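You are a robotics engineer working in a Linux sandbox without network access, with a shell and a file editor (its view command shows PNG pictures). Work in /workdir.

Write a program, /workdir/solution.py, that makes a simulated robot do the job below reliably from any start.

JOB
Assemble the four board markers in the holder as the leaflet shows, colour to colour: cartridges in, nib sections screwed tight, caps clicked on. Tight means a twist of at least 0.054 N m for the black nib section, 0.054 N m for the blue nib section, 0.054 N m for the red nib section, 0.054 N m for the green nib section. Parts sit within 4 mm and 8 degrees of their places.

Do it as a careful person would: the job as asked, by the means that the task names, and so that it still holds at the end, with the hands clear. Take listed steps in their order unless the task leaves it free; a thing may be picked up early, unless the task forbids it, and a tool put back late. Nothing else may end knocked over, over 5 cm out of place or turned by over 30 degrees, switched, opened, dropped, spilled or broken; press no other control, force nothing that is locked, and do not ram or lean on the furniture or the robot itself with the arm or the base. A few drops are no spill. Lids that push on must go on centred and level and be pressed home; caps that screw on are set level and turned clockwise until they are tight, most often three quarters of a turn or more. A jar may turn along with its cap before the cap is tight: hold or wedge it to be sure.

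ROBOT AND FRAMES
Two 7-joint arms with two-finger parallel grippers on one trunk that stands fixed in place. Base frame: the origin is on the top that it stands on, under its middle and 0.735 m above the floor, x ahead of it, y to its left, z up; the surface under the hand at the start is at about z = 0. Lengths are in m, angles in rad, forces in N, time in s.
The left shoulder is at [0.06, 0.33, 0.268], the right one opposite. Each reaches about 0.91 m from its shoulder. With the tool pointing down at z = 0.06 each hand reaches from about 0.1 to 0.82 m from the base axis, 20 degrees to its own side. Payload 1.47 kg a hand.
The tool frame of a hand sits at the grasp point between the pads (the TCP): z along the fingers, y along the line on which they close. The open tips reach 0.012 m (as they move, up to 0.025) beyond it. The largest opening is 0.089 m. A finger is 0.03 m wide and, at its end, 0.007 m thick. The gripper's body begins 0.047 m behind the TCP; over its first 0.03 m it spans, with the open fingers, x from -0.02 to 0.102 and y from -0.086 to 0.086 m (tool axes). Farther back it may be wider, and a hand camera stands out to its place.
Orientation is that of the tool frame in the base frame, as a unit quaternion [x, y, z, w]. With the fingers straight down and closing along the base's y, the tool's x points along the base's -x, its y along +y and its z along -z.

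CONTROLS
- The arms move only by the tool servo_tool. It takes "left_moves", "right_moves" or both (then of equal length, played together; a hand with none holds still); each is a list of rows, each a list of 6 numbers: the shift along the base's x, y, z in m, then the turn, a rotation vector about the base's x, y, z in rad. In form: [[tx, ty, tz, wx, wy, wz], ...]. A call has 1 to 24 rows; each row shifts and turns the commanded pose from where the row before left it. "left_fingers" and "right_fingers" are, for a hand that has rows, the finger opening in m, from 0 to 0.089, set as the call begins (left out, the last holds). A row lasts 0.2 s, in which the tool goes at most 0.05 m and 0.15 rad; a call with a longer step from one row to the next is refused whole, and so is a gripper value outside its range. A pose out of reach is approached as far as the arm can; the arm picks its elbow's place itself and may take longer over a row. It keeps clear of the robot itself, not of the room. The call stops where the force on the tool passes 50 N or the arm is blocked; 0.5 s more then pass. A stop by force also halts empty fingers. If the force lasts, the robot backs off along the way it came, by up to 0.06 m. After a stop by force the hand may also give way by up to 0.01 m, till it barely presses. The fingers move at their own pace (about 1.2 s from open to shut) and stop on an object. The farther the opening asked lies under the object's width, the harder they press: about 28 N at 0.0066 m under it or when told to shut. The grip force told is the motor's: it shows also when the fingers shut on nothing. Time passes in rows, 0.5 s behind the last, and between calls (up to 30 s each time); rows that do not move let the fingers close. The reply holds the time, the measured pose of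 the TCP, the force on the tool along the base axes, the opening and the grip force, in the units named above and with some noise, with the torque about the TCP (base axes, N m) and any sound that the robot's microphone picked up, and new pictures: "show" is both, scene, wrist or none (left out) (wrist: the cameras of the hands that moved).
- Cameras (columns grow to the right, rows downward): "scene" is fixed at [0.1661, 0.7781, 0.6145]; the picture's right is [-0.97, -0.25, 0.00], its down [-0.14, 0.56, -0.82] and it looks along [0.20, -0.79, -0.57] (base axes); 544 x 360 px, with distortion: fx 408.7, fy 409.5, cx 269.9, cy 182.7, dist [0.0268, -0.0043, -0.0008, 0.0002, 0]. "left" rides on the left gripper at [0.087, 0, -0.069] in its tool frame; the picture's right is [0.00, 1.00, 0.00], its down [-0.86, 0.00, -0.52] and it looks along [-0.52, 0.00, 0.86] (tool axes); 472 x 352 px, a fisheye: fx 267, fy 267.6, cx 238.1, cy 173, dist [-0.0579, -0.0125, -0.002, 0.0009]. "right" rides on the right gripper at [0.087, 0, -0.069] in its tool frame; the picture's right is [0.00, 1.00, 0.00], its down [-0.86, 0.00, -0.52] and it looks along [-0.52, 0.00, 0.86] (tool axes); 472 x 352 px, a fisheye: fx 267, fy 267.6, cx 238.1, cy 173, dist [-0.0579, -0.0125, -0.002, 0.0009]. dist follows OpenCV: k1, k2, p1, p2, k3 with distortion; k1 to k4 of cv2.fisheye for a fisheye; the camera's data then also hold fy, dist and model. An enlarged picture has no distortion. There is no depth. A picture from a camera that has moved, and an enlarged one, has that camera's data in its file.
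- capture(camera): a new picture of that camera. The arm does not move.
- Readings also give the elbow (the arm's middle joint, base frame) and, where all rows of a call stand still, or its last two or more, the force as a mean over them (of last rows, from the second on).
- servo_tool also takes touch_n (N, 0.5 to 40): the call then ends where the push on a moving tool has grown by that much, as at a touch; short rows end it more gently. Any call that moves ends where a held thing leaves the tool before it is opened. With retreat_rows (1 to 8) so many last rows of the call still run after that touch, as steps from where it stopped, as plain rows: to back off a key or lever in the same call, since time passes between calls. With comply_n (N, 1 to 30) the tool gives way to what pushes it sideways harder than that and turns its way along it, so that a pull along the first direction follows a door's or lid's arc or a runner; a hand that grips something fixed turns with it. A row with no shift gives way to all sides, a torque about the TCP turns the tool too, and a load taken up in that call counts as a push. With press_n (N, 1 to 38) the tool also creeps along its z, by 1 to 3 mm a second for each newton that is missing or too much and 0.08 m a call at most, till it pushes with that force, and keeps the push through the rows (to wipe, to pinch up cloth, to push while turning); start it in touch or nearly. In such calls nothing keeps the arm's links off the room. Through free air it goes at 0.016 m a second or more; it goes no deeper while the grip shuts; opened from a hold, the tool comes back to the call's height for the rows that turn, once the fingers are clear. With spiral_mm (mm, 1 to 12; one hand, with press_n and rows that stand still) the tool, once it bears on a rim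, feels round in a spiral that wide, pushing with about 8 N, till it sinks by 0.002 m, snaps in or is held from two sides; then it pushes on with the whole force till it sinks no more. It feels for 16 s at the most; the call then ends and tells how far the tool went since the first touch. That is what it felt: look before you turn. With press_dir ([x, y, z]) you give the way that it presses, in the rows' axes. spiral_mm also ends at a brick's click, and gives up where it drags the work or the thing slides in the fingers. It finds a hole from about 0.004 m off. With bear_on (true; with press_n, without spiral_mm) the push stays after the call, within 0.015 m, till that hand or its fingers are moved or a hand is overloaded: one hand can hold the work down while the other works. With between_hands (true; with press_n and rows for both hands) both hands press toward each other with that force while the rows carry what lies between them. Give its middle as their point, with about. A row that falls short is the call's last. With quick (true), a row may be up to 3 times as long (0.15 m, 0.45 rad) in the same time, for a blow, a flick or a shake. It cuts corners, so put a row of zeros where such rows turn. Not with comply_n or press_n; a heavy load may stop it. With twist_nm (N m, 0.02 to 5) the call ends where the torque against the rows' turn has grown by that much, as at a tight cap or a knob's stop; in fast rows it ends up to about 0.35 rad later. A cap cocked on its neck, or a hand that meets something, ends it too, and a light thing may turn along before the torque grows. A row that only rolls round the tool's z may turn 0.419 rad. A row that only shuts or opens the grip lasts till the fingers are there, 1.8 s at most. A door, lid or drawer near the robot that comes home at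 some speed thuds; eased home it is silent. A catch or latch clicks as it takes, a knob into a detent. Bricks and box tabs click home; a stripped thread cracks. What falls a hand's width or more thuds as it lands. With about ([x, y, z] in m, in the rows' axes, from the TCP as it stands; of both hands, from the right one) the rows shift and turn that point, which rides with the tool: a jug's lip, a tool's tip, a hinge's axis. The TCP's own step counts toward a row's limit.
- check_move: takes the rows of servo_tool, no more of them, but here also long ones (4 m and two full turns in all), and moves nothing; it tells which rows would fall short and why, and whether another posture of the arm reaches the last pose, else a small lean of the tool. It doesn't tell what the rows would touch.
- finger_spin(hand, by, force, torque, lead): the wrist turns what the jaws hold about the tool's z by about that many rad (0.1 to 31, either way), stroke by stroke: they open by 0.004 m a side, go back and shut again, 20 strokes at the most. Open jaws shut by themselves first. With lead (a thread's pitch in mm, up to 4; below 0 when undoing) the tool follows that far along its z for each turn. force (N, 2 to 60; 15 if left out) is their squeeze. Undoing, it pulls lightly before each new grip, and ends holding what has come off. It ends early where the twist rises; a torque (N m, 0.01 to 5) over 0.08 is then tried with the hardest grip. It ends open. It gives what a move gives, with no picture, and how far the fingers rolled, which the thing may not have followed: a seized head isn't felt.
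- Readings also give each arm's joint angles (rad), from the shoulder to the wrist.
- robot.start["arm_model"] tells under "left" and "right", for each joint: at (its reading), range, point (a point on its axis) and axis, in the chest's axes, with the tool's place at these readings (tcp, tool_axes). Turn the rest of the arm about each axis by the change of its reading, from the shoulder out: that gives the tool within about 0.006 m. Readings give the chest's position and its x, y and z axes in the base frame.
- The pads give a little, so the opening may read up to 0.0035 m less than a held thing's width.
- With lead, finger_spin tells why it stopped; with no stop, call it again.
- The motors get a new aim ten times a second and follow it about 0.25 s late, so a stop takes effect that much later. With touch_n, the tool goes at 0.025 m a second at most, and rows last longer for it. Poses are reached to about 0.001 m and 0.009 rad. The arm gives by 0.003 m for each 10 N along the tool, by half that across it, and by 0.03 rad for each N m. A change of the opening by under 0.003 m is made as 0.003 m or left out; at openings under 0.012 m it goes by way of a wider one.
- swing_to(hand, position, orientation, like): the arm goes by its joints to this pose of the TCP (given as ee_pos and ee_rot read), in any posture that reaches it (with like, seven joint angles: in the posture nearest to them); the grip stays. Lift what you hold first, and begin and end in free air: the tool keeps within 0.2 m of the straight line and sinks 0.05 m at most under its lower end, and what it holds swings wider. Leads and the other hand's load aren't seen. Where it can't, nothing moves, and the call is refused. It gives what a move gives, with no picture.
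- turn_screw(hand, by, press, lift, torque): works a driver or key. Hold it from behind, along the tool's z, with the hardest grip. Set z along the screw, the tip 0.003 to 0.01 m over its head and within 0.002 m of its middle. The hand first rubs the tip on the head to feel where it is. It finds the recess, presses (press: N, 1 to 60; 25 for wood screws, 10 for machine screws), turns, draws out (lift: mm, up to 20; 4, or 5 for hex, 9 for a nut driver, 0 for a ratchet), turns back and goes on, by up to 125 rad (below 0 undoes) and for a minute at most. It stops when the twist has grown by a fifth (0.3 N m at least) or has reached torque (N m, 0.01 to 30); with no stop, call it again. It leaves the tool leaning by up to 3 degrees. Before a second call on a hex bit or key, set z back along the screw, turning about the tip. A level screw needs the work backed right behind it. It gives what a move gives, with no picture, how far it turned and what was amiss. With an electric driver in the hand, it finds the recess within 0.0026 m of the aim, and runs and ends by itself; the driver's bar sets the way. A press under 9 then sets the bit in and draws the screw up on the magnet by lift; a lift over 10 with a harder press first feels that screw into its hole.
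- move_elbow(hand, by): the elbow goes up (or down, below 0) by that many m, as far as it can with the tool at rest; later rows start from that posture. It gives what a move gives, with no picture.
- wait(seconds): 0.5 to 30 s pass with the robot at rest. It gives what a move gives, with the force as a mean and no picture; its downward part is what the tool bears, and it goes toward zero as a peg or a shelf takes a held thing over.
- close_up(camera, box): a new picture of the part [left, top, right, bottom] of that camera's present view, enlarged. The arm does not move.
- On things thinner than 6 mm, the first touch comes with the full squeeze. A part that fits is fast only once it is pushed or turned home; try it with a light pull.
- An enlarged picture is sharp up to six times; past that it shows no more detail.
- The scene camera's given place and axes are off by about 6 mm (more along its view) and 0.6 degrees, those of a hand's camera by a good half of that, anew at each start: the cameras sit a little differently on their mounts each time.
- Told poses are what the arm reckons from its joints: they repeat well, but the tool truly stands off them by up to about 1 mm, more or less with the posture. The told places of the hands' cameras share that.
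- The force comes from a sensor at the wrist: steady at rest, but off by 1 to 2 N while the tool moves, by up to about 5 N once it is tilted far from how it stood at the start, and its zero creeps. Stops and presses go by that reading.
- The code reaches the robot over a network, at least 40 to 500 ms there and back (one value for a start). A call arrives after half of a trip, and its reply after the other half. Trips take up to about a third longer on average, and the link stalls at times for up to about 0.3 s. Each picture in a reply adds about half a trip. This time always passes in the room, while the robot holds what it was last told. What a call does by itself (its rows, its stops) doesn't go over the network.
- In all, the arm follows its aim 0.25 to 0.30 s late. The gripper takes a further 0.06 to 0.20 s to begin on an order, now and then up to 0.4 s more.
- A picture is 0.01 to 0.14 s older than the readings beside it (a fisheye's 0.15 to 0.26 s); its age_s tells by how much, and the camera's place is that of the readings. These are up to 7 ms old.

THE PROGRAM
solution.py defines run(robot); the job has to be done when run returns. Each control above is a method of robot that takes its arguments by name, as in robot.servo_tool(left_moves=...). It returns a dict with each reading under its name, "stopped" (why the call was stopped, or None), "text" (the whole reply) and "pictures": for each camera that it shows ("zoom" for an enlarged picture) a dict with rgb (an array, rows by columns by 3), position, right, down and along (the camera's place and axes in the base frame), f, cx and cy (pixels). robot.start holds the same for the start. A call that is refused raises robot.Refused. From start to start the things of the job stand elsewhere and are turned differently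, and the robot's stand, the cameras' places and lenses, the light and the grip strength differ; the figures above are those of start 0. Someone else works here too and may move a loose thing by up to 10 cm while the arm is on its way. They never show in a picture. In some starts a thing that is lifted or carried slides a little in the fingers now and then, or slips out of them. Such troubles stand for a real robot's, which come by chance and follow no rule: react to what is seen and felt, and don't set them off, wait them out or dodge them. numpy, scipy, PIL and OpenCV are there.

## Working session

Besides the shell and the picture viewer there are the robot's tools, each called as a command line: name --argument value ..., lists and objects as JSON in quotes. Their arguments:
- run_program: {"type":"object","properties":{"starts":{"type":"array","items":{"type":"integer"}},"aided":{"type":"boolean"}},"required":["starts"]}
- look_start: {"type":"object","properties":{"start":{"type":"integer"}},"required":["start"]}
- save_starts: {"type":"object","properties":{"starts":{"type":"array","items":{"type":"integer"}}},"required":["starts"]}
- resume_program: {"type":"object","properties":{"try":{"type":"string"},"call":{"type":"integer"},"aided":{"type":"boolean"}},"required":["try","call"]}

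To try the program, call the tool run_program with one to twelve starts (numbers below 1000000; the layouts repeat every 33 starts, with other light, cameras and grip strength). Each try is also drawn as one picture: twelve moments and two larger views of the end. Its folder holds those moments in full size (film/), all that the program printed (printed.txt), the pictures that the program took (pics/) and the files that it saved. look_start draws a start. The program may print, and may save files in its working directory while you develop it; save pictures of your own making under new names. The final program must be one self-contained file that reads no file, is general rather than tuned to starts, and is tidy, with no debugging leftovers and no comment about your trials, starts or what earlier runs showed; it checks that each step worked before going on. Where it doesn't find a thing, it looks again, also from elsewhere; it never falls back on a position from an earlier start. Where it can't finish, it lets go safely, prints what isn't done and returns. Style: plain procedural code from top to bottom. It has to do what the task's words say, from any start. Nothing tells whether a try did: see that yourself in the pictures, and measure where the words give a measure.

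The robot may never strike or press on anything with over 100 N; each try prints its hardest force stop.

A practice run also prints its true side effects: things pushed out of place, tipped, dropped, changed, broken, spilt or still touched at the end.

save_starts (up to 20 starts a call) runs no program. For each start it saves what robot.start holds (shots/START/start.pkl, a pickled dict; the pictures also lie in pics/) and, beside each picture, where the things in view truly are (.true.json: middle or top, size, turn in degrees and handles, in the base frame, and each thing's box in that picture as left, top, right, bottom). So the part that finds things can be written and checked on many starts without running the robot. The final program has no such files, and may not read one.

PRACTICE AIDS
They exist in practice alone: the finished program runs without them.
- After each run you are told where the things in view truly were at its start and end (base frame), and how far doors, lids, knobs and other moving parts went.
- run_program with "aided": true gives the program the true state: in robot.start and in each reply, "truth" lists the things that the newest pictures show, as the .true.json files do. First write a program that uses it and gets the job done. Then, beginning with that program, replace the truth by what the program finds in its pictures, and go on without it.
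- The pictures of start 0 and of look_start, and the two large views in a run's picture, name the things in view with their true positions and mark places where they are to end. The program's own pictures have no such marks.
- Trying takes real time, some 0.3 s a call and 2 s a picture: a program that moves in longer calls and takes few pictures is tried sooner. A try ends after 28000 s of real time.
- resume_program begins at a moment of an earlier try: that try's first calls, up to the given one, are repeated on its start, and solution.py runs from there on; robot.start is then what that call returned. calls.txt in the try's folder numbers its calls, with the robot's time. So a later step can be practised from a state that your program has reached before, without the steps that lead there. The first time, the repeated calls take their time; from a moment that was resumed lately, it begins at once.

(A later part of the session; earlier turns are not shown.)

run_program --starts '[35,42,63,47,46,56,76,49,36,52,38,40]' --aided true

```text
start 35: the program ran to its end; ended at 2588 s after 1650 calls; force stops 0; side effects: none; picture: runs/042_start35/film.png
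truly, at the start (base frame, m): marker holder middle [0.157, 0.059, 0.016], turned -91.0 degrees; black barrel middle [0.487, 0.215, 0.055], turned -90.0 degrees; black ink cartridge middle [0.487, 0.015, 0.06], turned -90.0 degrees; blue barrel middle [0.487, 0.315, 0.055], turned -90.0 degrees; blue ink cartridge middle [0.487, -0.085, 0.06], turned -90.0 degrees; red barrel middle [0.487, 0.165, 0.055], turned -90.0 degrees; red ink cartridge middle [0.487, 0.065, 0.06], turned -90.0 degrees; green barrel middle [0.487, 0.265, 0.055], turned -90.0 degrees; green ink cartridge middle [0.487, -0.035, 0.06], turned -90.0 degrees; black nib section middle [0.148, -0.112, 0.009], turned 9.0 degrees; black marker cap middle [0.452, -0.082, 0.019], turned 167.0 degrees; blue nib section middle [0.388, 0.091, 0.017], turned -157.0 degrees; blue marker cap middle [0.449, 0.051, 0.019], turned -85.0 degrees; red nib section middle [0.354, 0.25, 0.017], turned 40.0 degrees; red marker cap middle [0.552, -0.111, 0.015], turned 59.0 degrees; green nib section middle [0.391, 0.308, 0.017], turned 72.0 degrees
truly, at the end (base frame, m): marker holder middle [0.157, 0.059, 0.016], turned -91.0 degrees; black barrel middle [0.159, 0.134, 0.053], turned -17.0 degrees; black ink cartridge middle [0.159, 0.134, 0.062], turned 154.0 degrees; blue barrel middle [0.158, 0.083, 0.053], turned -55.0 degrees; blue ink cartridge middle [0.157, 0.083, 0.062], turned -87.0 degrees; red barrel middle [0.156, 0.034, 0.053], turned 5.0 degrees; red ink cartridge middle [0.156, 0.033, 0.062], turned 34.0 degrees; green barrel middle [0.156, -0.017, 0.053], turned 8.0 degrees; green ink cartridge middle [0.156, -0.016, 0.062], turned 96.0 degrees; black nib section middle [0.159, 0.134, 0.114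], turned 134.0 degrees; black marker cap middle [0.159, 0.134, 0.128], turned -161.0 degrees; blue nib section middle [0.158, 0.083, 0.114], turned -172.0 degrees; blue marker cap middle [0.158, 0.083, 0.128], turned 18.0 degrees; red nib section middle [0.156, 0.034, 0.114], turned -178.0 degrees; red marker cap middle [0.156, 0.034, 0.128], turned -69.0 degrees; green nib section middle [0.156, -0.017, 0.114], turned 158.0 degrees
All four markers are assembled.

start 42: the program ran to its end; ended at 2367 s after 1364 calls; force stops 0; side effects: none; picture: runs/042_start42/film.png
truly, at the start (base frame, m): marker holder middle [0.252, 0.11, 0.024], turned 88.0 degrees; black barrel middle [0.437, 0.215, 0.055], turned -90.0 degrees; black ink cartridge middle [0.437, 0.015, 0.06], turned -90.0 degrees; blue barrel middle [0.437, 0.315, 0.055], turned -90.0 degrees; blue ink cartridge middle [0.437, -0.085, 0.06], turned -90.0 degrees; red barrel middle [0.437, 0.165, 0.055], turned -90.0 degrees; red ink cartridge middle [0.437, 0.065, 0.06], turned -90.0 degrees; green barrel middle [0.437, 0.265, 0.055], turned -90.0 degrees; green ink cartridge middle [0.437, -0.035, 0.06], turned -90.0 degrees; black nib section middle [0.284, 0.354, 0.017], turned 125.0 degrees; black marker cap middle [0.299, -0.121, 0.019], turned -108.0 degrees; blue nib section middle [0.126, -0.019, 0.01], turned -92.0 degrees; blue marker cap middle [0.281, 0.257, 0.019], turned -179.0 degrees; red nib section middle [0.4, 0.12, 0.017], turned -13.0 degrees; red marker cap middle [0.231, 0.246, 0.019], turned 171.0 degrees; green nib section middle [0.375, 0.267, 0.017], turned 57.0 degrees
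truly, at the end (base frame, m): marker holder middle [0.253, 0.109, 0.024], turned 88.0 degrees; black barrel middle [0.251, 0.034, 0.061], turned -115.0 degrees; black ink cartridge middle [0.252, 0.034, 0.07], turned -34.0 degrees; blue barrel middle [0.253, 0.084, 0.061], turned -104.0 degrees; blue ink cartridge middle [0.253, 0.083, 0.07], turned -74.0 degrees; red barrel middle [0.254, 0.134, 0.061], turned -46.0 degrees; red ink cartridge middle [0.255, 0.133, 0.07], turned -76.0 degrees; green barrel middle [0.255, 0.184, 0.061], turned -66.0 degrees; green ink cartridge middle [0.256, 0.184, 0.07], turned -135.0 degrees; black nib section middle [0.251, 0.034, 0.122], turned 50.0 degrees; black marker cap middle [0.251, 0.034, 0.136], turned -3.0 degrees; blue nib section middle [0.253, 0.084, 0.122], turned 62.0 degrees; blue marker cap middle [0.253, 0.084, 0.136], turned 36.0 degrees; red nib section middle [0.254, 0.134, 0.122], turned 59.0 degrees; red marker cap middle [0.254, 0.134, 0.136], turned 24.0 degrees; green nib section middle [0.255, 0.184, 0.122], turned 98.0 degrees
All four markers are assembled.

start 63: the program ran to its end; ended at 2711 s after 1559 calls; force stops 0; side effects: none; picture: runs/042_start63/film.png
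truly, at the start (base frame, m): marker holder middle [0.263, 0.399, 0.024], turned 72.0 degrees; black barrel middle [0.487, 0.515, 0.055], turned -90.0 degrees; black ink cartridge middle [0.487, 0.315, 0.06], turned -90.0 degrees; blue barrel middle [0.487, 0.615, 0.055], turned -90.0 degrees; blue ink cartridge middle [0.487, 0.215, 0.06], turned -90.0 degrees; red barrel middle [0.487, 0.465, 0.055], turned -90.0 degrees; red ink cartridge middle [0.487, 0.365, 0.06], turned -90.0 degrees; green barrel middle [0.487, 0.565, 0.055], turned -90.0 degrees; green ink cartridge middle [0.487, 0.265, 0.06], turned -90.0 degrees; black nib section middle [0.158, 0.473, 0.009], turned -87.0 degrees; black marker cap middle [0.365, 0.367, 0.019], turned 131.0 degrees; blue nib section middle [0.299, 0.581, 0.017], turned 56.0 degrees; blue marker cap middle [0.218, 0.604, 0.019], turned 158.0 degrees; red nib section middle [0.145, 0.635, 0.009], turned -130.0 degrees; red marker cap middle [0.435, 0.303, 0.019], turned -123.0 degrees; green nib section middle [0.412, 0.518, 0.017], turned 63.0 degrees
truly, at the end (base frame, m): marker holder middle [0.264, 0.4, 0.024], turned 72.0 degrees; black barrel middle [0.24, 0.329, 0.061], turned -46.0 degrees; black ink cartridge middle [0.24, 0.329, 0.07], turned 138.0 degrees; blue barrel middle [0.256, 0.377, 0.061], turned -6.0 degrees; blue ink cartridge middle [0.257, 0.377, 0.07], turned 108.0 degrees; red barrel middle [0.272, 0.424, 0.061], turned 60.0 degrees; red ink cartridge middle [0.272, 0.424, 0.07], turned 151.0 degrees; green barrel middle [0.288, 0.471, 0.061], turned 177.0 degrees; green ink cartridge middle [0.288, 0.471, 0.07], turned 73.0 degrees; black nib section middle [0.24, 0.329, 0.122], turned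 -103.0 degrees; black marker cap middle [0.24, 0.329, 0.136], turned -11.0 degrees; blue nib section middle [0.256, 0.377, 0.122], turned -142.0 degrees; blue marker cap middle [0.256, 0.377, 0.136], turned -15.0 degrees; red nib section middle [0.272, 0.424, 0.122], turned 132.0 degrees; red marker cap middle [0.272, 0.424, 0.136], turned -44.0 degrees; green nib section middle [0.288, 0.471, 0.122], turned 146.0 degrees
All four markers are assembled.

start 47: the program ran to its end; ended at 2611 s after 1652 calls; force stops 0; side effects: none; picture: runs/042_start47/film.png
truly, at the start (base frame, m): marker holder middle [0.216, -0.085, 0.024], turned 15.0 degrees; black barrel middle [0.487, 0.215, 0.055], turned -90.0 degrees; black ink cartridge middle [0.487, 0.015, 0.06], turned -90.0 degrees; blue barrel middle [0.487, 0.315, 0.055], turned -90.0 degrees; blue ink cartridge middle [0.487, -0.085, 0.06], turned -90.0 degrees; red barrel middle [0.487, 0.165, 0.055], turned -90.0 degrees; red ink cartridge middle [0.487, 0.065, 0.06], turned -90.0 degrees; green barrel middle [0.487, 0.265, 0.055], turned -90.0 degrees; green ink cartridge middle [0.487, -0.035, 0.06], turned -90.0 degrees; black nib section middle [0.297, 0.218, 0.017], turned 69.0 degrees; black marker cap middle [0.162, 0.048, 0.011], turned -162.0 degrees; blue nib section middle [0.332, 0.257, 0.017], turned 60.0 degrees; blue marker cap middle [0.489, 0.123, 0.019], turned -99.0 degrees; red nib section middle [0.417, 0.281, 0.017], turned 14.0 degrees; red marker cap middle [0.165, 0.245, 0.011], turned 180.0 degrees; green nib section middle [0.223, 0.12, 0.017], turned 145.0 degrees
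truly, at the end (base frame, m): marker holder middle [0.219, -0.085, 0.024], turned 15.0 degrees; black barrel middle [0.146, -0.105, 0.06], turned -124.0 degrees; black ink cartridge middle [0.146, -0.104, 0.069], turned -80.0 degrees; blue barrel middle [0.194, -0.092, 0.061], turned 55.0 degrees; blue ink cartridge middle [0.194, -0.091, 0.069], turned 45.0 degrees; red barrel middle [0.243, -0.079, 0.061], turned -17.0 degrees; red ink cartridge middle [0.243, -0.078, 0.07], turned 43.0 degrees; green barrel middle [0.291, -0.065, 0.061], turned 49.0 degrees; green ink cartridge middle [0.292, -0.065, 0.07], turned 80.0 degrees; black nib section middle [0.146, -0.105, 0.122], turned 175.0 degrees; black marker cap middle [0.146, -0.105, 0.136], turned -33.0 degrees; blue nib section middle [0.194, -0.092, 0.122], turned -110.0 degrees; blue marker cap middle [0.194, -0.092, 0.136], turned 44.0 degrees; red nib section middle [0.243, -0.079, 0.122], turned -168.0 degrees; red marker cap middle [0.243, -0.079, 0.136], turned 105.0 degrees; green nib section middle [0.291, -0.065, 0.122], turned -160.0 degrees
All four markers are assembled.

start 46: the program ran to its end; ended at 3252 s after 1950 calls; force stops 0; side effects: none; picture: runs/042_start46/film.png
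truly, at the start (base frame, m): marker holder middle [0.308, -0.117, 0.024], turned 176.0 degrees; black barrel middle [0.487, 0.215, 0.055], turned -90.0 degrees; black ink cartridge middle [0.487, 0.015, 0.06], turned -90.0 degrees; blue barrel middle [0.487, 0.315, 0.055], turned -90.0 degrees; blue ink cartridge middle [0.487, -0.085, 0.06], turned -90.0 degrees; red barrel middle [0.487, 0.165, 0.055], turned -90.0 degrees; red ink cartridge middle [0.487, 0.065, 0.06], turned -90.0 degrees; green barrel middle [0.487, 0.265, 0.055], turned -90.0 degrees; green ink cartridge middle [0.487, -0.035, 0.06], turned -90.0 degrees; black nib section middle [0.456, 0.151, 0.017], turned 9.0 degrees; black marker cap middle [0.45, -0.156, 0.011], turned -90.0 degrees; blue nib section middle [0.161, 0.057, 0.009], turned 111.0 degrees; blue marker cap middle [0.304, 0.368, 0.019], turned -44.0 degrees; red nib section middle [0.339, 0.013, 0.017], turned -106.0 degrees; red marker cap middle [0.19, 0.27, 0.016], turned -152.0 degrees; green nib section middle [0.37, 0.354, 0.017], turned -51.0 degrees
truly, at the end (base frame, m): marker holder middle [0.309, -0.118, 0.024], turned 176.0 degrees; black barrel middle [0.384, -0.124, 0.061], turned 60.0 degrees; black ink cartridge middle [0.384, -0.123, 0.07], turned 59.0 degrees; blue barrel middle [0.334, -0.12, 0.061], turned 20.0 degrees; blue ink cartridge middle [0.334, -0.12, 0.07], turned 50.0 degrees; red barrel middle [0.285, -0.116, 0.061], turned 47.0 degrees; red ink cartridge middle [0.285, -0.117, 0.07], turned 48.0 degrees; green barrel middle [0.235, -0.113, 0.061], turned -23.0 degrees; green ink cartridge middle [0.235, -0.113, 0.07], turned 67.0 degrees; black nib section middle [0.384, -0.124,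 0.122], turned -90.0 degrees; black marker cap middle [0.384, -0.124, 0.136], turned 17.0 degrees; blue nib section middle [0.334, -0.12, 0.122], turned -136.0 degrees; blue marker cap middle [0.334, -0.12, 0.136], turned 108.0 degrees; red nib section middle [0.285, -0.116, 0.122], turned -74.0 degrees; red marker cap middle [0.285, -0.116, 0.136], turned -59.0 degrees; green nib section middle [0.235, -0.113, 0.122], turned -112.0 degrees
All four markers are assembled.

start 56: the program ran to its end; ended at 2612 s after 1463 calls; force stops 0; side effects: none; picture: runs/042_start56/film.png
truly, at the start (base frame, m): marker holder middle [0.334, 0.134, 0.024], turned -58.0 degrees; black barrel middle [0.456, 0.218, 0.055], turned -90.0 degrees; black ink cartridge middle [0.455, 0.018, 0.06], turned -90.0 degrees; blue barrel middle [0.457, 0.318, 0.055], turned -90.0 degrees; blue ink cartridge middle [0.454, -0.082, 0.06], turned -90.0 degrees; red barrel middle [0.456, 0.168, 0.055], turned -90.0 degrees; red ink cartridge middle [0.455, 0.068, 0.06], turned -90.0 degrees; green barrel middle [0.457, 0.268, 0.055], turned -90.0 degrees; green ink cartridge middle [0.454, -0.032, 0.06], turned -90.0 degrees; black nib section middle [0.11, 0.135, 0.009], turned -156.0 degrees; black marker cap middle [0.408, -0.109, 0.019], turned 138.0 degrees; blue nib section middle [0.549, 0.318, 0.009], turned -90.0 degrees; blue marker cap middle [0.402, 0.296, 0.019], turned -143.0 degrees; red nib section middle [0.142, 0.081, 0.009], turned 143.0 degrees; red marker cap middle [0.347, -0.096, 0.019], turned -133.0 degrees; green nib section middle [0.254, 0.265, 0.017], turned -131.0 degrees
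truly, at the end (base frame, m): marker holder middle [0.335, 0.133, 0.024], turned -58.0 degrees; black barrel middle [0.296, 0.197, 0.061], turned 89.0 degrees; black ink cartridge middle [0.296, 0.197, 0.07], turned -64.0 degrees; blue barrel middle [0.322, 0.155, 0.061], turned -94.0 degrees; blue ink cartridge middle [0.322, 0.154, 0.07], turned -64.0 degrees; red barrel middle [0.348, 0.112, 0.061], turned -8.0 degrees; red ink cartridge middle [0.349, 0.112, 0.07], turned 51.0 degrees; green barrel middle [0.375, 0.07, 0.061], turned 160.0 degrees; green ink cartridge middle [0.375, 0.07, 0.07], turned 70.0 degrees; black nib section middle [0.296, 0.197, 0.122], turned -38.0 degrees; black marker cap middle [0.296, 0.197, 0.136], turned 86.0 degrees; blue nib section middle [0.322, 0.155, 0.122], turned 134.0 degrees; blue marker cap middle [0.322, 0.155, 0.136], turned 17.0 degrees; red nib section middle [0.348, 0.112, 0.122], turned -78.0 degrees; red marker cap middle [0.348, 0.112, 0.136], turned -150.0 degrees; green nib section middle [0.375, 0.07, 0.122], turned 41.0 degrees
All four markers are assembled.

start 76: the program ran to its end; ended at 3032 s after 1641 calls; force stops 0; side effects: none; picture: runs/042_start76/film.png
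truly, at the start (base frame, m): marker holder middle [0.311, 0.115, 0.024], turned -80.0 degrees; black barrel middle [0.437, 0.215, 0.055], turned -90.0 degrees; black ink cartridge middle [0.437, 0.015, 0.06], turned -90.0 degrees; blue barrel middle [0.437, 0.315, 0.055], turned -90.0 degrees; blue ink cartridge middle [0.437, -0.085, 0.06], turned -90.0 degrees; red barrel middle [0.437, 0.165, 0.055], turned -90.0 degrees; red ink cartridge middle [0.437, 0.065, 0.06], turned -90.0 degrees; green barrel middle [0.437, 0.265, 0.055], turned -90.0 degrees; green ink cartridge middle [0.437, -0.035, 0.06], turned -90.0 degrees; black nib section middle [0.398, 0.171, 0.017], turned -83.0 degrees; black marker cap middle [0.206, -0.002, 0.019], turned -179.0 degrees; blue nib section middle [0.36, 0.366, 0.017], turned 64.0 degrees; blue marker cap middle [0.192, 0.259, 0.019], turned -106.0 degrees; red nib section middle [0.384, 0.278, 0.017], turned 165.0 degrees; red marker cap middle [0.154, 0.208, 0.019], turned -134.0 degrees; green nib section middle [0.063, 0.218, 0.009], turned 61.0 degrees
truly, at the end (base frame, m): marker holder middle [0.312, 0.115, 0.024], turned -81.0 degrees; black barrel middle [0.3, 0.188, 0.061], turned 1.0 degrees; black ink cartridge middle [0.3, 0.188, 0.07], turned -71.0 degrees; blue barrel middle [0.308, 0.139, 0.061], turned -83.0 degrees; blue ink cartridge middle [0.308, 0.138, 0.07], turned -53.0 degrees; red barrel middle [0.316, 0.09, 0.061], turned -129.0 degrees; red ink cartridge middle [0.316, 0.089, 0.07], turned -69.0 degrees; green barrel middle [0.324, 0.041, 0.061], turned -107.0 degrees; green ink cartridge middle [0.325, 0.04, 0.07], turned -77.0 degrees; black nib section middle [0.3, 0.188, 0.122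], turned 138.0 degrees; black marker cap middle [0.3, 0.188, 0.136], turned 85.0 degrees; blue nib section middle [0.308, 0.139, 0.122], turned 68.0 degrees; blue marker cap middle [0.308, 0.139, 0.136], turned 150.0 degrees; red nib section middle [0.316, 0.09, 0.122], turned -114.0 degrees; red marker cap middle [0.316, 0.09, 0.136], turned 9.0 degrees; green nib section middle [0.324, 0.041, 0.122], turned -160.0 degrees
All four markers are assembled.

start 49: the program ran to its end; ended at 2082 s after 1339 calls; force stops 0; side effects: none; picture: runs/042_start49/film.png
truly, at the start (base frame, m): marker holder middle [0.41, 0.157, 0.024], turned -95.0 degrees; black barrel middle [0.487, 0.215, 0.055], turned -90.0 degrees; black ink cartridge middle [0.487, 0.015, 0.06], turned -90.0 degrees; blue barrel middle [0.487, 0.315, 0.055], turned -90.0 degrees; blue ink cartridge middle [0.487, -0.085, 0.06], turned -90.0 degrees; red barrel middle [0.487, 0.165, 0.055], turned -90.0 degrees; red ink cartridge middle [0.487, 0.065, 0.06], turned -90.0 degrees; green barrel middle [0.487, 0.265, 0.055], turned -90.0 degrees; green ink cartridge middle [0.487, -0.035, 0.06], turned -90.0 degrees; black nib section middle [0.32, 0.037, 0.017], turned 138.0 degrees; black marker cap middle [0.328, -0.123, 0.019], turned 64.0 degrees; blue nib section middle [0.312, 0.1, 0.017], turned -120.0 degrees; blue marker cap middle [0.264, -0.032, 0.019], turned 52.0 degrees; red nib section middle [0.23, 0.187, 0.017], turned -106.0 degrees; red marker cap middle [0.3, 0.257, 0.019], turned -61.0 degrees; green nib section middle [0.215, 0.242, 0.017], turned 153.0 degrees
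truly, at the end (base frame, m): marker holder middle [0.411, 0.157, 0.024], turned -95.0 degrees; black barrel middle [0.418, 0.232, 0.061], turned -69.0 degrees; black ink cartridge middle [0.417, 0.232, 0.07], turned -31.0 degrees; blue barrel middle [0.414, 0.181, 0.061], turned 41.0 degrees; blue ink cartridge middle [0.414, 0.181, 0.07], turned 131.0 degrees; red barrel middle [0.409, 0.132, 0.061], turned 108.0 degrees; red ink cartridge middle [0.409, 0.132, 0.07], turned -71.0 degrees; green barrel middle [0.405, 0.082, 0.061], turned -90.0 degrees; green ink cartridge middle [0.404, 0.082, 0.07], turned -70.0 degrees; black nib section middle [0.418, 0.232, 0.122], turned 65.0 degrees; black marker cap middle [0.418, 0.232, 0.136], turned 48.0 degrees; blue nib section middle [0.414, 0.181, 0.122], turned 27.0 degrees; blue marker cap middle [0.414, 0.181, 0.136], turned -12.0 degrees; red nib section middle [0.409, 0.132, 0.122], turned -161.0 degrees; red marker cap middle [0.409, 0.132, 0.136], turned 177.0 degrees; green nib section middle [0.405, 0.082, 0.122], turned -104.0 degrees
All four markers are assembled.

start 36: the program ran to its end; ended at 2130 s after 1418 calls; force stops 0; side effects: none; picture: runs/042_start36/film.png
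truly, at the start (base frame, m): marker holder middle [0.293, -0.015, 0.024], turned -86.0 degrees; black barrel middle [0.487, 0.215, 0.055], turned -90.0 degrees; black ink cartridge middle [0.487, 0.015, 0.06], turned -90.0 degrees; blue barrel middle [0.487, 0.315, 0.055], turned -90.0 degrees; blue ink cartridge middle [0.487, -0.085, 0.06], turned -90.0 degrees; red barrel middle [0.487, 0.165, 0.055], turned -90.0 degrees; red ink cartridge middle [0.487, 0.065, 0.06], turned -90.0 degrees; green barrel middle [0.487, 0.265, 0.055], turned -90.0 degrees; green ink cartridge middle [0.487, -0.035, 0.06], turned -90.0 degrees; black nib section middle [0.323, 0.127, 0.017], turned 89.0 degrees; black marker cap middle [0.295, 0.212, 0.019], turned -144.0 degrees; blue nib section middle [0.145, 0.125, 0.009], turned -50.0 degrees; blue marker cap middle [0.444, 0.112, 0.019], turned 162.0 degrees; red nib section middle [0.159, 0.016, 0.009], turned -99.0 degrees; red marker cap middle [0.202, 0.26, 0.019], turned 142.0 degrees; green nib section middle [0.36, 0.25, 0.017], turned -18.0 degrees
truly, at the end (base frame, m): marker holder middle [0.294, -0.016, 0.024], turned -86.0 degrees; black barrel middle [0.289, 0.059, 0.061], turned -71.0 degrees; black ink cartridge middle [0.289, 0.059, 0.07], turned -91.0 degrees; blue barrel middle [0.292, 0.009, 0.061], turned -170.0 degrees; blue ink cartridge middle [0.292, 0.009, 0.07], turned -79.0 degrees; red barrel middle [0.296, -0.041, 0.061], turned -86.0 degrees; red ink cartridge middle [0.296, -0.04, 0.07], turned -176.0 degrees; green barrel middle [0.3, -0.091, 0.061], turned -111.0 degrees; green ink cartridge middle [0.3, -0.09, 0.07], turned -48.0 degrees; black nib section middle [0.289, 0.059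, 0.122], turned 63.0 degrees; black marker cap middle [0.289, 0.059, 0.136], turned 45.0 degrees; blue nib section middle [0.292, 0.009, 0.122], turned -66.0 degrees; blue marker cap middle [0.292, 0.009, 0.136], turned -1.0 degrees; red nib section middle [0.296, -0.041, 0.122], turned 81.0 degrees; red marker cap middle [0.296, -0.041, 0.136], turned 165.0 degrees; green nib section middle [0.3, -0.091, 0.122], turned -154.0 degrees
All four markers are assembled.

start 52: the program ran to its end; ended at 2422 s after 1450 calls; force stops 0; side effects: none; picture: runs/042_start52/film.png
truly, at the start (base frame, m): marker holder middle [0.346, 0.395, 0.024], turned -95.0 degrees; black barrel middle [0.487, 0.515, 0.055], turned -90.0 degrees; black ink cartridge middle [0.487, 0.315, 0.06], turned -90.0 degrees; blue barrel middle [0.487, 0.615, 0.055], turned -90.0 degrees; blue ink cartridge middle [0.487, 0.215, 0.06], turned -90.0 degrees; red barrel middle [0.487, 0.465, 0.055], turned -90.0 degrees; red ink cartridge middle [0.487, 0.365, 0.06], turned -90.0 degrees; green barrel middle [0.487, 0.565, 0.055], turned -90.0 degrees; green ink cartridge middle [0.487, 0.265, 0.06], turned -90.0 degrees; black nib section middle [0.223, 0.29, 0.017], turned -75.0 degrees; black marker cap middle [0.346, 0.252, 0.019], turned 159.0 degrees; blue nib section middle [0.208, 0.437, 0.017], turned -96.0 degrees; blue marker cap middle [0.495, 0.174, 0.019], turned -87.0 degrees; red nib section middle [0.401, 0.618, 0.017], turned 145.0 degrees; red marker cap middle [0.424, 0.265, 0.019], turned 119.0 degrees; green nib section middle [0.088, 0.536, 0.009], turned 158.0 degrees
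truly, at the end (base frame, m): marker holder middle [0.348, 0.395, 0.024], turned -95.0 degrees; black barrel middle [0.355, 0.47, 0.061], turned 76.0 degrees; black ink cartridge middle [0.354, 0.47, 0.07], turned 61.0 degrees; blue barrel middle [0.35, 0.42, 0.061], turned 95.0 degrees; blue ink cartridge middle [0.35, 0.42, 0.07], turned 165.0 degrees; red barrel middle [0.346, 0.37, 0.061], turned -55.0 degrees; red ink cartridge middle [0.346, 0.371, 0.07], turned -55.0 degrees; green barrel middle [0.341, 0.32, 0.061], turned 86.0 degrees; green ink cartridge middle [0.341, 0.319, 0.07], turned 69.0 degrees; black nib section middle [0.355, 0.47, 0.122], turned -73.0 degrees; black marker cap middle [0.355, 0.47, 0.136], turned 151.0 degrees; blue nib section middle [0.35, 0.42, 0.122], turned 159.0 degrees; blue marker cap middle [0.35, 0.42, 0.136], turned -22.0 degrees; red nib section middle [0.346, 0.37, 0.122], turned -26.0 degrees; red marker cap middle [0.346, 0.37, 0.136], turned 12.0 degrees; green nib section middle [0.341, 0.32, 0.122], turned 113.0 degrees
All four markers are assembled.

start 38: the program ran to its end; ended at 2198 s after 1406 calls; force stops 0; side effects: none; picture: runs/042_start38/film.png
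truly, at the start (base frame, m): marker holder middle [0.332, 0.475, 0.024], turned -23.0 degrees; black barrel middle [0.487, 0.515, 0.055], turned -90.0 degrees; black ink cartridge middle [0.487, 0.315, 0.06], turned -90.0 degrees; blue barrel middle [0.487, 0.615, 0.055], turned -90.0 degrees; blue ink cartridge middle [0.487, 0.215, 0.06], turned -90.0 degrees; red barrel middle [0.487, 0.465, 0.055], turned -90.0 degrees; red ink cartridge middle [0.487, 0.365, 0.06], turned -90.0 degrees; green barrel middle [0.487, 0.565, 0.055], turned -90.0 degrees; green ink cartridge middle [0.487, 0.265, 0.06], turned -90.0 degrees; black nib section middle [0.293, 0.296, 0.017], turned -84.0 degrees; black marker cap middle [0.345, 0.325, 0.019], turned -142.0 degrees; blue nib section middle [0.072, 0.609, 0.009], turned 100.0 degrees; blue marker cap middle [0.36, 0.636, 0.019], turned -176.0 degrees; red nib section middle [0.42, 0.609, 0.017], turned 101.0 degrees; red marker cap middle [0.421, 0.211, 0.019], turned 94.0 degrees; green nib section middle [0.165, 0.465, 0.009], turned -141.0 degrees
truly, at the end (base frame, m): marker holder middle [0.333, 0.475, 0.024], turned -24.0 degrees; black barrel middle [0.265, 0.505, 0.061], turned -165.0 degrees; black ink cartridge middle [0.265, 0.506, 0.07], turned 106.0 degrees; blue barrel middle [0.311, 0.485, 0.061], turned -89.0 degrees; blue ink cartridge middle [0.311, 0.486, 0.07], turned -46.0 degrees; red barrel middle [0.356, 0.466, 0.061], turned -106.0 degrees; red ink cartridge middle [0.357, 0.466, 0.07], turned -15.0 degrees; green barrel middle [0.402, 0.446, 0.061], turned -63.0 degrees; green ink cartridge middle [0.402, 0.446, 0.07], turned -61.0 degrees; black nib section middle [0.265, 0.505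, 0.122], turned -75.0 degrees; black marker cap middle [0.265, 0.505, 0.136], turned 134.0 degrees; blue nib section middle [0.311, 0.485, 0.122], turned 56.0 degrees; blue marker cap middle [0.311, 0.485, 0.136], turned -30.0 degrees; red nib section middle [0.356, 0.466, 0.122], turned 87.0 degrees; red marker cap middle [0.356, 0.466, 0.136], turned 90.0 degrees; green nib section middle [0.402, 0.446, 0.122], turned 151.0 degrees
All four markers are assembled.

start 40: the program ran to its end; ended at 2440 s after 1441 calls; force stops 0; side effects: none; picture: runs/042_start40/film.png
truly, at the start (base frame, m): marker holder middle [0.381, 0.119, 0.024], turned -90.0 degrees; black barrel middle [0.487, 0.265, 0.055], turned -90.0 degrees; black ink cartridge middle [0.487, 0.065, 0.06], turned -90.0 degrees; blue barrel middle [0.487, 0.365, 0.055], turned -90.0 degrees; blue ink cartridge middle [0.487, -0.035, 0.06], turned -90.0 degrees; red barrel middle [0.487, 0.215, 0.055], turned -90.0 degrees; red ink cartridge middle [0.487, 0.115, 0.06], turned -90.0 degrees; green barrel middle [0.487, 0.315, 0.055], turned -90.0 degrees; green ink cartridge middle [0.487, 0.015, 0.06], turned -90.0 degrees; black nib section middle [0.258, 0.154, 0.017], turned 161.0 degrees; black marker cap middle [0.185, 0.074, 0.015], turned 150.0 degrees; blue nib section middle [0.372, 0.339, 0.017], turned 72.0 degrees; blue marker cap middle [0.453, 0.265, 0.019], turned -2.0 degrees; red nib section middle [0.072, 0.179, 0.009], turned 131.0 degrees; red marker cap middle [0.306, 0.236, 0.019], turned -138.0 degrees; green nib section middle [0.212, 0.263, 0.017], turned -59.0 degrees
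truly, at the end (base frame, m): marker holder middle [0.382, 0.118, 0.024], turned -90.0 degrees; black barrel middle [0.382, 0.193, 0.061], turned 43.0 degrees; black ink cartridge middle [0.382, 0.193, 0.07], turned 57.0 degrees; blue barrel middle [0.383, 0.143, 0.061], turned 49.0 degrees; blue ink cartridge middle [0.383, 0.143, 0.07], turned 79.0 degrees; red barrel middle [0.383, 0.093, 0.061], turned -89.0 degrees; red ink cartridge middle [0.382, 0.093, 0.07], turned 90.0 degrees; green barrel middle [0.383, 0.043, 0.061], turned 31.0 degrees; green ink cartridge middle [0.382, 0.043, 0.07], turned -12.0 degrees; black nib section middle [0.382, 0.193, 0.122], turned -124.0 degrees; black marker cap middle [0.382, 0.193, 0.136], turned -155.0 degrees; blue nib section middle [0.383, 0.143, 0.122], turned 19.0 degrees; blue marker cap middle [0.383, 0.143, 0.136], turned 28.0 degrees; red nib section middle [0.383, 0.093, 0.122], turned -163.0 degrees; red marker cap middle [0.383, 0.093, 0.136], turned -171.0 degrees; green nib section middle [0.383, 0.043, 0.122], turned 62.0 degrees
All four markers are assembled.
```

```bash
cd /workdir && cp -r src /workdir/dev/src_042 && N=14 python3 dev/odd.py runs/042_start* | cut -c1-140
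```

```text
runs/042_start35 1650 real 1596 sim 2587.7 spirals 4 | All four markers are assembled.
  187 confirm black cap True 0.45->0.54 (450.2 -91.3 19.4) up1.0 err(-1.8 -9.3 0.4) tilt90
  -- barrel blue
  223 COME_DOWN gone
  223 TAKE gone
  -- cap black
  1231 see 0.27 moved (-7.4 2.0 0.0) err(-9.2 -7.3 0.4) tilt90
  1231 COME_DOWN gone
  1231 TAKE gone
  1258 see 0.66 moved (-1.4 -1.1 -0.0) err(-1.4 -2.0 -0.6) tilt90
  -- cap red
  1429 DRAG right b-130 open+0 roll0.2 grip0.7 cost4.4 (-1.6 -24.9 0.0)
runs/042_start36 1418 real 1400 sim 2129.6 spirals 2 | All four markers are assembled.
  -- nib red
  768 target holder 0.31 None
  769 LOOK_FOR_HOLDER (292.0 -13.8 40.3)
  794 target holder 0.30 None
runs/042_start38 1406 real 1397 sim 2198.3 spirals 2 | All four markers are assembled.
  -- nib red
  759 in hand 0.60/0.53 nom (-1.1 -0.1 1.0) turn 0.078 true-nom(tool)(-1.4 -0.1 -3.1) tilt1
  761 target holder 0.29 None
  762 LOOK_FOR_HOLDER (332.1 474.9 40.1)
  787 in hand 0.89/0.25 nom (-2.7 -0.0 -2.3) turn -0.046 true-nom(tool)(-1.3 0.2 -2.2) tilt1
  789 target holder 0.24 None
  -- cap blue
  1166 see 0.00 moved (-0.0 -0.0 -0.0) err(-21.9 48.1 -0.6) tilt90
  1166 COME_DOWN gone
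  1166 TAKE gone
runs/042_start40 1441 real 1517 sim 2439.9 spirals 2 | All four markers are assembled.

runs/042_start42 1364 real 1495 sim 2366.4 spirals 2 | All four markers are assembled.

runs/042_start46 1950 real 2017 sim 3252.1 spirals 1 | All four markers are assembled.
  -- cap black
  1110 DRAG left b-100 open+0 roll-0.0 grip0.2 cost2.5 (25.0 -0.2 0.0)
  -- cap red
  1342 REFUSED swing_to right [1.25, 0.2, 0.02, 1.89, 0.23, 0.86, 1.12] it found no way there; nothing moved
  1345 REFUSED swing_to right [1.25, 0.2, 0.02, 1.89, 0.23, 0.86, 1.12] it found no way there; nothing moved
  1348 REFUSED swing_to right [1.25, 0.2, 0.02, 1.89, 0.23, 0.86, 1.12] it found no way there; nothing moved
  1348 TRAVEL FAILED
  1348 COME_DOWN blocked
  1348 TAKE blocked
  1377 DRAG right b-130 open+0 roll-0.0 grip1.2 cost5.6 (-2.0 -24.9 0.0)
  1383 REFUSED swing_to right [1.28, 0.57, -0.05, 1.26, 0.34, 1.41, 1.25] it found no way there; nothing moved
  1386 REFUSED swing_to right [1.28, 0.57, -0.05, 1.26, 0.34, 1.41, 1.25] it found no way there; nothing moved
  1387 REFUSED swing_to right [1.15, 0.46, 0.06, 1.27, 0.35, 1.59, 1.22] it found no way there; nothing moved
  1387 TRAVEL FAILED
runs/042_start47 1652 real 1655 sim 2611.3 spirals 3 | All four markers are assembled.
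  -- barrel black
  217 in hand 0.69/0.30 FIT (-2.4 -0.4 0.7) turn -0.002 true-nom(tool)(-1.1 0.3 0.2) tilt0
  -- cap black
  1245 see -0.00 moved (0.4 0.1 0.0) err(10.0 -81.7 -0.6) tilt90
  1245 COME_DOWN gone
  1245 TAKE gone
runs/042_start49 1339 real 1370 sim 2081.8 spirals 2 | All four markers are assembled.

runs/042_start52 1450 real 1547 sim 2421.9 spirals 2 | All four markers are assembled.
  -- nib black
  433 REFUSED swing_to left [-1.67, 0.73, 2.03, 2.42, -0.2, 2.0, -2.58] it found no way there; nothing moved
  -- nib green
  949 in hand 0.91/0.72 nom (-0.4 0.1 -2.4) turn -0.072 true-nom(tool)(0.8 0.6 -2.6) tilt4
  951 target holder 0.32 None
  952 LOOK_FOR_HOLDER (346.2 394.9 40.2)
  975 in hand 0.91/0.73 nom (-0.6 -0.0 -2.3) turn -0.077 true-nom(tool)(0.5 -0.1 -2.0) tilt3
  977 target holder 0.35 None
  -- cap blue
  1257 in hand 0.75/0.18 nom (-0.2 0.0 -2.1) turn 0.025 true-nom(tool)(0.0 -0.4 -2.2) tilt1
  -- cap red
  1325 in hand 0.76/0.08 FIT (-0.4 -0.0 -2.8) turn 0.139 true-nom(tool)(-0.9 0.3 -1.5) tilt2
  -- cap green
  1387 in hand 0.69/0.35 FIT (2.3 -0.2 -1.1) turn 0.196 None
runs/042_start56 1463 real 1580 sim 2611.8 spirals 3 | All four markers are assembled.
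  -- nib blue
  604 DRAG left b-100 open+0 roll0.5 grip0.2 cost3.6 (-11.6 22.1 0.0)
runs/042_start63 1559 real 1620 sim 2710.4 spirals 3 | All four markers are assembled.
  -- barrel blue
  233 see 0.49 moved (1.5 -0.7 0.0) err(2.1 -0.5 -0.5) tilt0
  -- cartridge black
  338 in hand 0.76/0.42 FIT (-2.4 -0.1 1.8) turn -0.007 true-nom(tool)(0.5 -0.2 0.4) tilt0
  -- nib black
  517 REFUSED swing_to left [-1.1, -0.72, 0.66, 2.54, -2.7, -1.24, 1.62] it found no way there; nothing moved
  -- cap black
  1287 LOOK_FOR_HOLDER (262.8 399.0 39.9)
  -- cap green
  1492 target 0.30 err(0.2 0.1 -1.8) tilt0 None
  1493 LOOK_FOR_HOLDER (263.7 400.0 39.9)
runs/042_start76 1641 real 1848 sim 3031.6 spirals 2 | All four markers are assembled.
  -- barrel black
  319 in hand 0.68/0.60 nom (-0.7 -0.4 0.4) turn -0.001 true-nom(tool)(1.7 0.4 -0.2) tilt0
  -- nib black
  522 DRAG left b-80 open+0 roll-0.0 grip0.2 cost1.9 (-22.9 -10.0 0.0)
  -- cap blue
  1265 REFUSED swing_to left [-1.36, 0.61, 2.15, 2.48, 2.8, -1.29, 0.8] it found no way there; nothing moved
  1268 REFUSED swing_to left [-1.36, 0.61, 2.15, 2.48, 2.8, -1.29, 0.8] it found no way there; nothing moved
  1269 REFUSED swing_to left [-1.16, 0.59, 2.13, 2.37, 2.61, -1.27, 0.79] it found no way there; nothing moved
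  1269 TRAVEL FAILED
  1269 COME_DOWN blocked
  1269 TAKE blocked
  1308 see 0.00 moved (0.0 0.0 0.0) err(-30.0 -58.4 -0.6) tilt90
  1308 COME_DOWN gone
  1308 TAKE gone
```

```bash
cd /workdir && sed -n '/== cap red/,/== cap green/p' runs/042_start46/trace.txt | cut -c1-150; sed -n '/== cap black/,/== cap blue/p' runs/042_start63/trace.txt | cut -c1-150;  sed -n '/== cap blue/,/== cap red/p' runs/042_start76/trace.txt | cut -c1-150; awk '$1>=1283 && $1<=1288' runs/042_start63/log.txt | cut -c1-300
```

```text
1337 == cap red
1337  take right b-120 open+16 roll-0.2 grip2.7 cost6.9
1342   REFUSED swing_to right [1.25, 0.2, 0.02, 1.89, 0.23, 0.86, 1.12] it found no way there; nothing moved
1345   REFUSED swing_to right [1.25, 0.2, 0.02, 1.89, 0.23, 0.86, 1.12] it found no way there; nothing moved
1348   REFUSED swing_to right [1.25, 0.2, 0.02, 1.89, 0.23, 0.86, 1.12] it found no way there; nothing moved
1348   TRAVEL FAILED
1348   COME_DOWN blocked
1348  TAKE blocked
1349  LOOK_FOR cap red
1377   confirm red cap True 0.93->0.95 (187.3 270.0 15.2) up-0.4 err(0.3 -0.0 -0.8) tilt112
1377  DRAG right b-130 open+0 roll-0.0 grip1.2 cost5.6 (-2.0 -24.9 0.0)
1383   REFUSED swing_to right [1.28, 0.57, -0.05, 1.26, 0.34, 1.41, 1.25] it found no way there; nothing moved
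1386   REFUSED swing_to right [1.28, 0.57, -0.05, 1.26, 0.34, 1.41, 1.25] it found no way there; nothing moved
1387   REFUSED swing_to right [1.15, 0.46, 0.06, 1.27, 0.35, 1.59, 1.22] it found no way there; nothing moved
1387   TRAVEL FAILED
1387   COME_DOWN blocked
1388  LOOK_FOR cap red
1415   confirm red cap True 0.93->0.95 (187.3 269.8 14.9) up-0.4 err(0.3 -0.2 -1.1) tilt112
1415  DRAG right b-115 open+0 roll-0.2 grip0.4 cost6.2 (-3.4 -44.9 0.0)
1422   REFUSED swing_to right [0.11, 0.59, 1.43, 1.91, -0.6, 0.96, 1.73] it found no way there; nothing moved
1425   REFUSED swing_to right [0.11, 0.59, 1.43, 1.91, -0.6, 0.96, 1.73] it found no way there; nothing moved
1427   REFUSED swing_to right [0.11, 0.51, 1.42, 1.86, -0.48, 0.93, 1.59] it found no way there; nothing moved
1427   TRAVEL FAILED
1427   COME_DOWN blocked
1428  LOOK_FOR cap red
1456   confirm red cap True 0.93->0.95 (187.7 269.7 15.0) up-0.3 err(0.7 -0.3 -1.0) tilt112
1456  DRAG right b-130 open+0 roll-0.0 grip1.2 cost6.2 (-1.7 -24.9 0.0)
1462   REFUSED swing_to right [1.75, 0.72, -0.84, 1.21, 0.81, 1.6, 1.01] it found no way there; nothing moved
1465   REFUSED swing_to right [1.75, 0.72, -0.84, 1.21, 0.81, 1.6, 1.01] it found no way there; nothing moved
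1468   REFUSED swing_to right [1.75, 0.72, -0.84, 1.21, 0.81, 1.6, 1.01] it found no way there; nothing moved
1468   TRAVEL FAILED
1468   COME_DOWN blocked
1469  LOOK_FOR cap red
1497   confirm red cap True 0.93->0.94 (187.4 270.0 15.3) up-0.4 err(0.4 -0.0 -0.7) tilt112
1497  DRAG right b-115 open+0 roll-0.2 grip0.4 cost8.9 (-3.3 -44.9 0.0)
1505   REFUSED swing_to right [1.56, 0.73, -0.53, 1.06, -2.62, -1.24, -2.11] it found no way there; nothing moved
1508   REFUSED swing_to right [1.56, 0.73, -0.53, 1.06, -2.62, -1.24, -2.11] it found no way there; nothing moved
1511   REFUSED swing_to right [1.56, 0.73, -0.53, 1.06, -2.62, -1.24, -2.11] it found no way there; nothing moved
1511   TRAVEL FAILED
1511   COME_DOWN blocked
1512  LOOK_FOR cap red
1542   confirm red cap True 0.93->0.94 (187.5 269.9 15.2) up-0.4 err(0.5 -0.1 -0.8) tilt112
1542  DRAG right b-115 open+0 roll-0.2 grip0.4 cost6.9 (-4.9 -69.8 0.0)
1549   REFUSED swing_to right [0.11, 0.99, 1.67, 1.87, -1.02, 1.24, 1.95] it found no way there; nothing moved
1552   REFUSED swing_to right [0.11, 0.99, 1.67, 1.87, -1.02, 1.24, 1.95] it found no way there; nothing moved
1555   REFUSED swing_to right [0.11, 0.99, 1.67, 1.87, -1.02, 1.24, 1.95] it found no way there; nothing moved
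1555   TRAVEL FAILED
1555   COME_DOWN blocked
1556  LOOK_FOR cap red
1585   confirm red cap True 0.92->0.95 (187.5 269.8 15.5) up-0.4 err(0.5 -0.2 -0.5) tilt112
1585  DRAG left b-130 open+0 roll-0.0 grip0.7 cost7.6 (-3.4 -44.9 0.0)
1589   REFUSED swing_to left [-1.19, 0.12, 1.92, 2.15, -0.14, 2.37, -0.02] it found no way there; nothing moved
1591   REFUSED swing_to left [-0.95, 0.45, 2.1, 2.34, -0.17, 2.1, 0.39] it found no way there; nothing moved
1593   REFUSED swing_to left [-1.02, 0.79, 2.03, 2.34, -0.22, 2.06, 0.77] it found no way there; nothing moved
1593   TRAVEL FAILED
1593   COME_DOWN blocked
1594  LOOK_FOR cap red
1595   REFUSED swing_to left [-1.35, -0.04, 1.36, 2.36, 0.15, 2.18, 1.59] it found no way there; nothing moved
1596   REFUSED swing_to left [-1.33, 0.19, 1.55, 2.3, -0.1, 2.09, 1.36] it found no way there; nothing moved
1597   REFUSED swing_to left [-1.18, 0.2, 1.74, 2.37, 0.04, 2.13, 1.44] it found no way there; nothing moved
1597   TRAVEL FAILED
1621   confirm red cap True 0.93->0.95 (187.6 270.3 15.3) up-0.4 err(0.6 0.3 -0.7) tilt112
1621  DRAG left b-130 open+0 roll-0.0 grip0.7 cost7.5 (-3.2 -44.9 0.0)
1623   REFUSED swing_to left [-1.5, -0.36, 1.05, 2.48, 0.24, 2.02, 2.45] it found no way there; nothing moved
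1627   REFUSED swing_to left [-1.62, 1.48, 2.41, 2.69, -0.43, 1.94, 1.25] it found no way there; nothing moved
1630   REFUSED swing_to left [-1.62, 1.48, 2.41, 2.69, -0.43, 1.94, 1.25] it found no way there; nothing moved
1630   TRAVEL FAILED
1630   COME_DOWN blocked
1631  LOOK_FOR cap red
1659   confirm red cap True 0.94->0.94 (187.6 270.2 15.7) up-0.3 err(0.6 0.2 -0.3) tilt112
1659  DRAG left b-130 open+0 roll-0.0 grip0.7 cost8.4 (-3.1 -44.9 0.0)
1668   see 0.66 moved (0.2 0.2 0.0) err(0.8 0.5 -0.3) tilt112
1683  LOOK_FOR cap red
1708   confirm red cap True 0.94->0.95 (186.4 246.9 15.3) up-0.3 err(0.4 -0.1 0.3) tilt110
1708  take left b135 open+10 roll0.2 grip3.0 cost6.9
1714   see 0.78 moved (-1.0 0.1 0.0) err(-0.6 0.0 0.3) tilt110
1724  LAY_DOWN
1736  LOOK_FOR cap red
1759   confirm red cap True 0.94->0.96 (325.9 137.4 18.4) up-0.0 err(-0.1 -0.6 -0.6) tilt90
1759  take left b-90 open+16 roll0.0 grip2.5 cost9.8
1767   see 0.96 moved (-0.1 0.2 -0.0) err(-0.2 -0.3 -0.6) tilt90
1790  in hand 0.69/0.42 nom (-0.5 -0.2 -0.4) turn 0.006 true-nom(tool)(-0.6 0.1 -1.0) tilt1
1790  target 0.55 err(-0.3 1.1 -1.3) tilt0 (1.1 -0.3 0.0)
1792  lower_in (-0.2 -0.0 4.4)
1809   top 0.85 (0.9 -1.6 -1.0) [0.01 0.  ] err(-0.5 0.4 -1.0) tilt0 rolls [-2.4  1.7] left 
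1814     ! servo  heard: snap
1829   top 0.86 (1.4 -1.2 -2.3) [ 0.004 -0.003] err(-0.1 -0.3 -0.2) tilt0 rolls [-2.4  1.7] left 
1830  click done
1830 == cap green
1253 == cap black
1253  take left b-60 open+16 roll0.0 grip2.5 cost9.6
1261   see 0.80 moved (0.3 0.2 0.0) err(0.1 0.3 -0.6) tilt90
1282  in hand 0.85/0.72 nom (-0.6 0.0 0.5) turn 0.024 true-nom(tool)(0.6 0.5 0.3) tilt1
1282  target 0.94 err(-0.6 -0.1 0.2) tilt0 (-0.0 0.9 0.0)
1285  lower_in (-0.1 -0.2 3.4)
1287   LOOK_FOR_HOLDER (262.8 399.0 39.9)
1297   find_holder 0.66
1297   holder True (263.7 400.0 39.9)
1310   top 0.73 (0.4 0.4 -0.5) [-0.001 -0.011] err(0.3 0.1 -0.7) tilt0 rolls [-1.8  0.4] left 
1315     ! servo  heard: snap
1333   top 0.73 (0.2 0.1 -1.6) [ 0.006 -0.016] err(0.2 -0.4 0.3) tilt0 rolls [-1.8  0.4] left 
1334  click done
1334 == cap blue
1259 == cap blue
1259  take left b-75 open+16 roll0.0 grip2.7 cost15.1
1265   REFUSED swing_to left [-1.36, 0.61, 2.15, 2.48, 2.8, -1.29, 0.8] it found no way there; nothing moved
1268   REFUSED swing_to left [-1.36, 0.61, 2.15, 2.48, 2.8, -1.29, 0.8] it found no way there; nothing moved
1269   REFUSED swing_to left [-1.16, 0.59, 2.13, 2.37, 2.61, -1.27, 0.79] it found no way there; nothing moved
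1269   TRAVEL FAILED
1269   COME_DOWN blocked
1269  TAKE blocked
1270  LOOK_FOR cap blue
1299   confirm blue cap True 0.93->0.96 (192.0 258.6 18.4) up-0.0 err(-0.0 0.6 -0.6) tilt90
1299  take left b90 open+16 roll-0.0 grip2.8 cost9.1
1308   see 0.00 moved (0.0 0.0 0.0) err(-30.0 -58.4 -0.6) tilt90
1308   COME_DOWN gone
1308  TAKE gone
1309  LOOK_FOR cap blue
1335   confirm blue cap True 0.92->0.95 (222.0 316.9 18.4) up-0.0 err(-0.0 -0.1 -0.6) tilt90
1335  DRAG left b-130 open+0 roll-0.0 grip0.7 cost2.8 (15.1 68.4 0.0)
1342   see 0.91 moved (-1.2 0.4 -0.0) err(-1.2 0.4 -0.6) tilt90
1361  LOOK_FOR cap blue
1387   confirm blue cap True 0.93->0.95 (225.2 332.8 18.4) up-0.0 err(0.2 -0.2 -0.6) tilt90
1387  take left b-120 open+16 roll-0.0 grip2.5 cost4.7
1393   see 0.90 moved (0.2 -0.1 0.0) err(0.4 -0.2 -0.6) tilt90
1400  LAY_DOWN
1409  LOOK_FOR cap blue
1430   confirm blue cap True 0.93->0.94 (195.7 36.4 18.4) up-0.0 err(-0.3 0.4 -0.6) tilt90
1430  take left b-60 open+16 roll0.0 grip2.5 cost9.8
1437   see 0.93 moved (0.3 -0.2 0.0) err(0.1 0.2 -0.6) tilt90
1459  in hand 0.68/0.38 nom (1.0 -0.1 0.7) turn -0.016 true-nom(tool)(0.7 0.7 -0.5) tilt1
1459  target 0.89 err(-0.9 -0.0 -0.3) tilt0 (0.2 -0.9 0.0)
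1461  lower_in (0.3 -0.4 4.1)
1475   top 0.83 (0.8 -1.2 -1.7) [0.008 0.006] err(-0.3 0.0 -1.4) tilt0 rolls [-1.9  2.2] left 
1480     ! servo  heard: snap
1497   top 0.82 (0.9 -0.6 -2.8) [ 0.009 -0.001] err(-0.2 0.5 -0.4) tilt0 rolls [-1.9  2.2] left 
1498  click done
1498 == cap red
1283 2265.5 servo_tool left 1x(-0.6 1.2 -3.9)[-0.  0.  0.] {} -> (259.7 329.4 170.7) F[1.3, -1.0, 0.7] T-0.13 w0.0213 q[-0.3, 0.11, 0.3, 2.27, -0.01, 1.81, 0.03]  
1284 2266.5 servo_tool left 1x(0.4 -0.6 -0.1)[ 0. -0.  0.] {} -> (260.2 328.4 170.8) F[1.3, -0.7, 0.6] T-0.08 w0.0213 q[-0.3, 0.11, 0.3, 2.27, -0.01, 1.81, 0.03]  
1285 2270.6 servo_tool left 16x(-0.1 0.4 -30.2)[ 0. -0.  0.] {'touch_n': 2} -> (260.0 328.5 140.0) F[1.2, -0.9, 0.6] T-0.13 w0.0213 q[-0.29, 0.17, 0.3, 2.3, -0.02, 1.72, 0.05]  
1286 2272.0 servo_tool left 1x(0.0 0.0 0.0)[0. 0. 0.] {'left_fingers': 0.0376} -> (259.9 328.5 140.0) F[1.1, -0.8, 0.6] T-0.11 w0.0376 q[-0.29, 0.17, 0.3, 2.3, -0.02, 1.72, 0.05]  
1287 2274.1 servo_tool left 6x(0.0 -0.4 101.4)[0. 0. 0.] {} -> (260.1 327.7 241.4) F[1.2, -1.1, 0.7] T-0.15 w0.0376 q[-0.29, -0.02, 0.29, 2.19, 0.01, 2.01, 0.01]  
1288 2277.0 swing_to left {} -> (322.7 495.2 386.8) F[0.7, -0.6, 0.7] T-0.04 w0.0376 q[-0.65, -0.38, 0.01, 1.93, 0.09, 1.78, 0.42]  
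```

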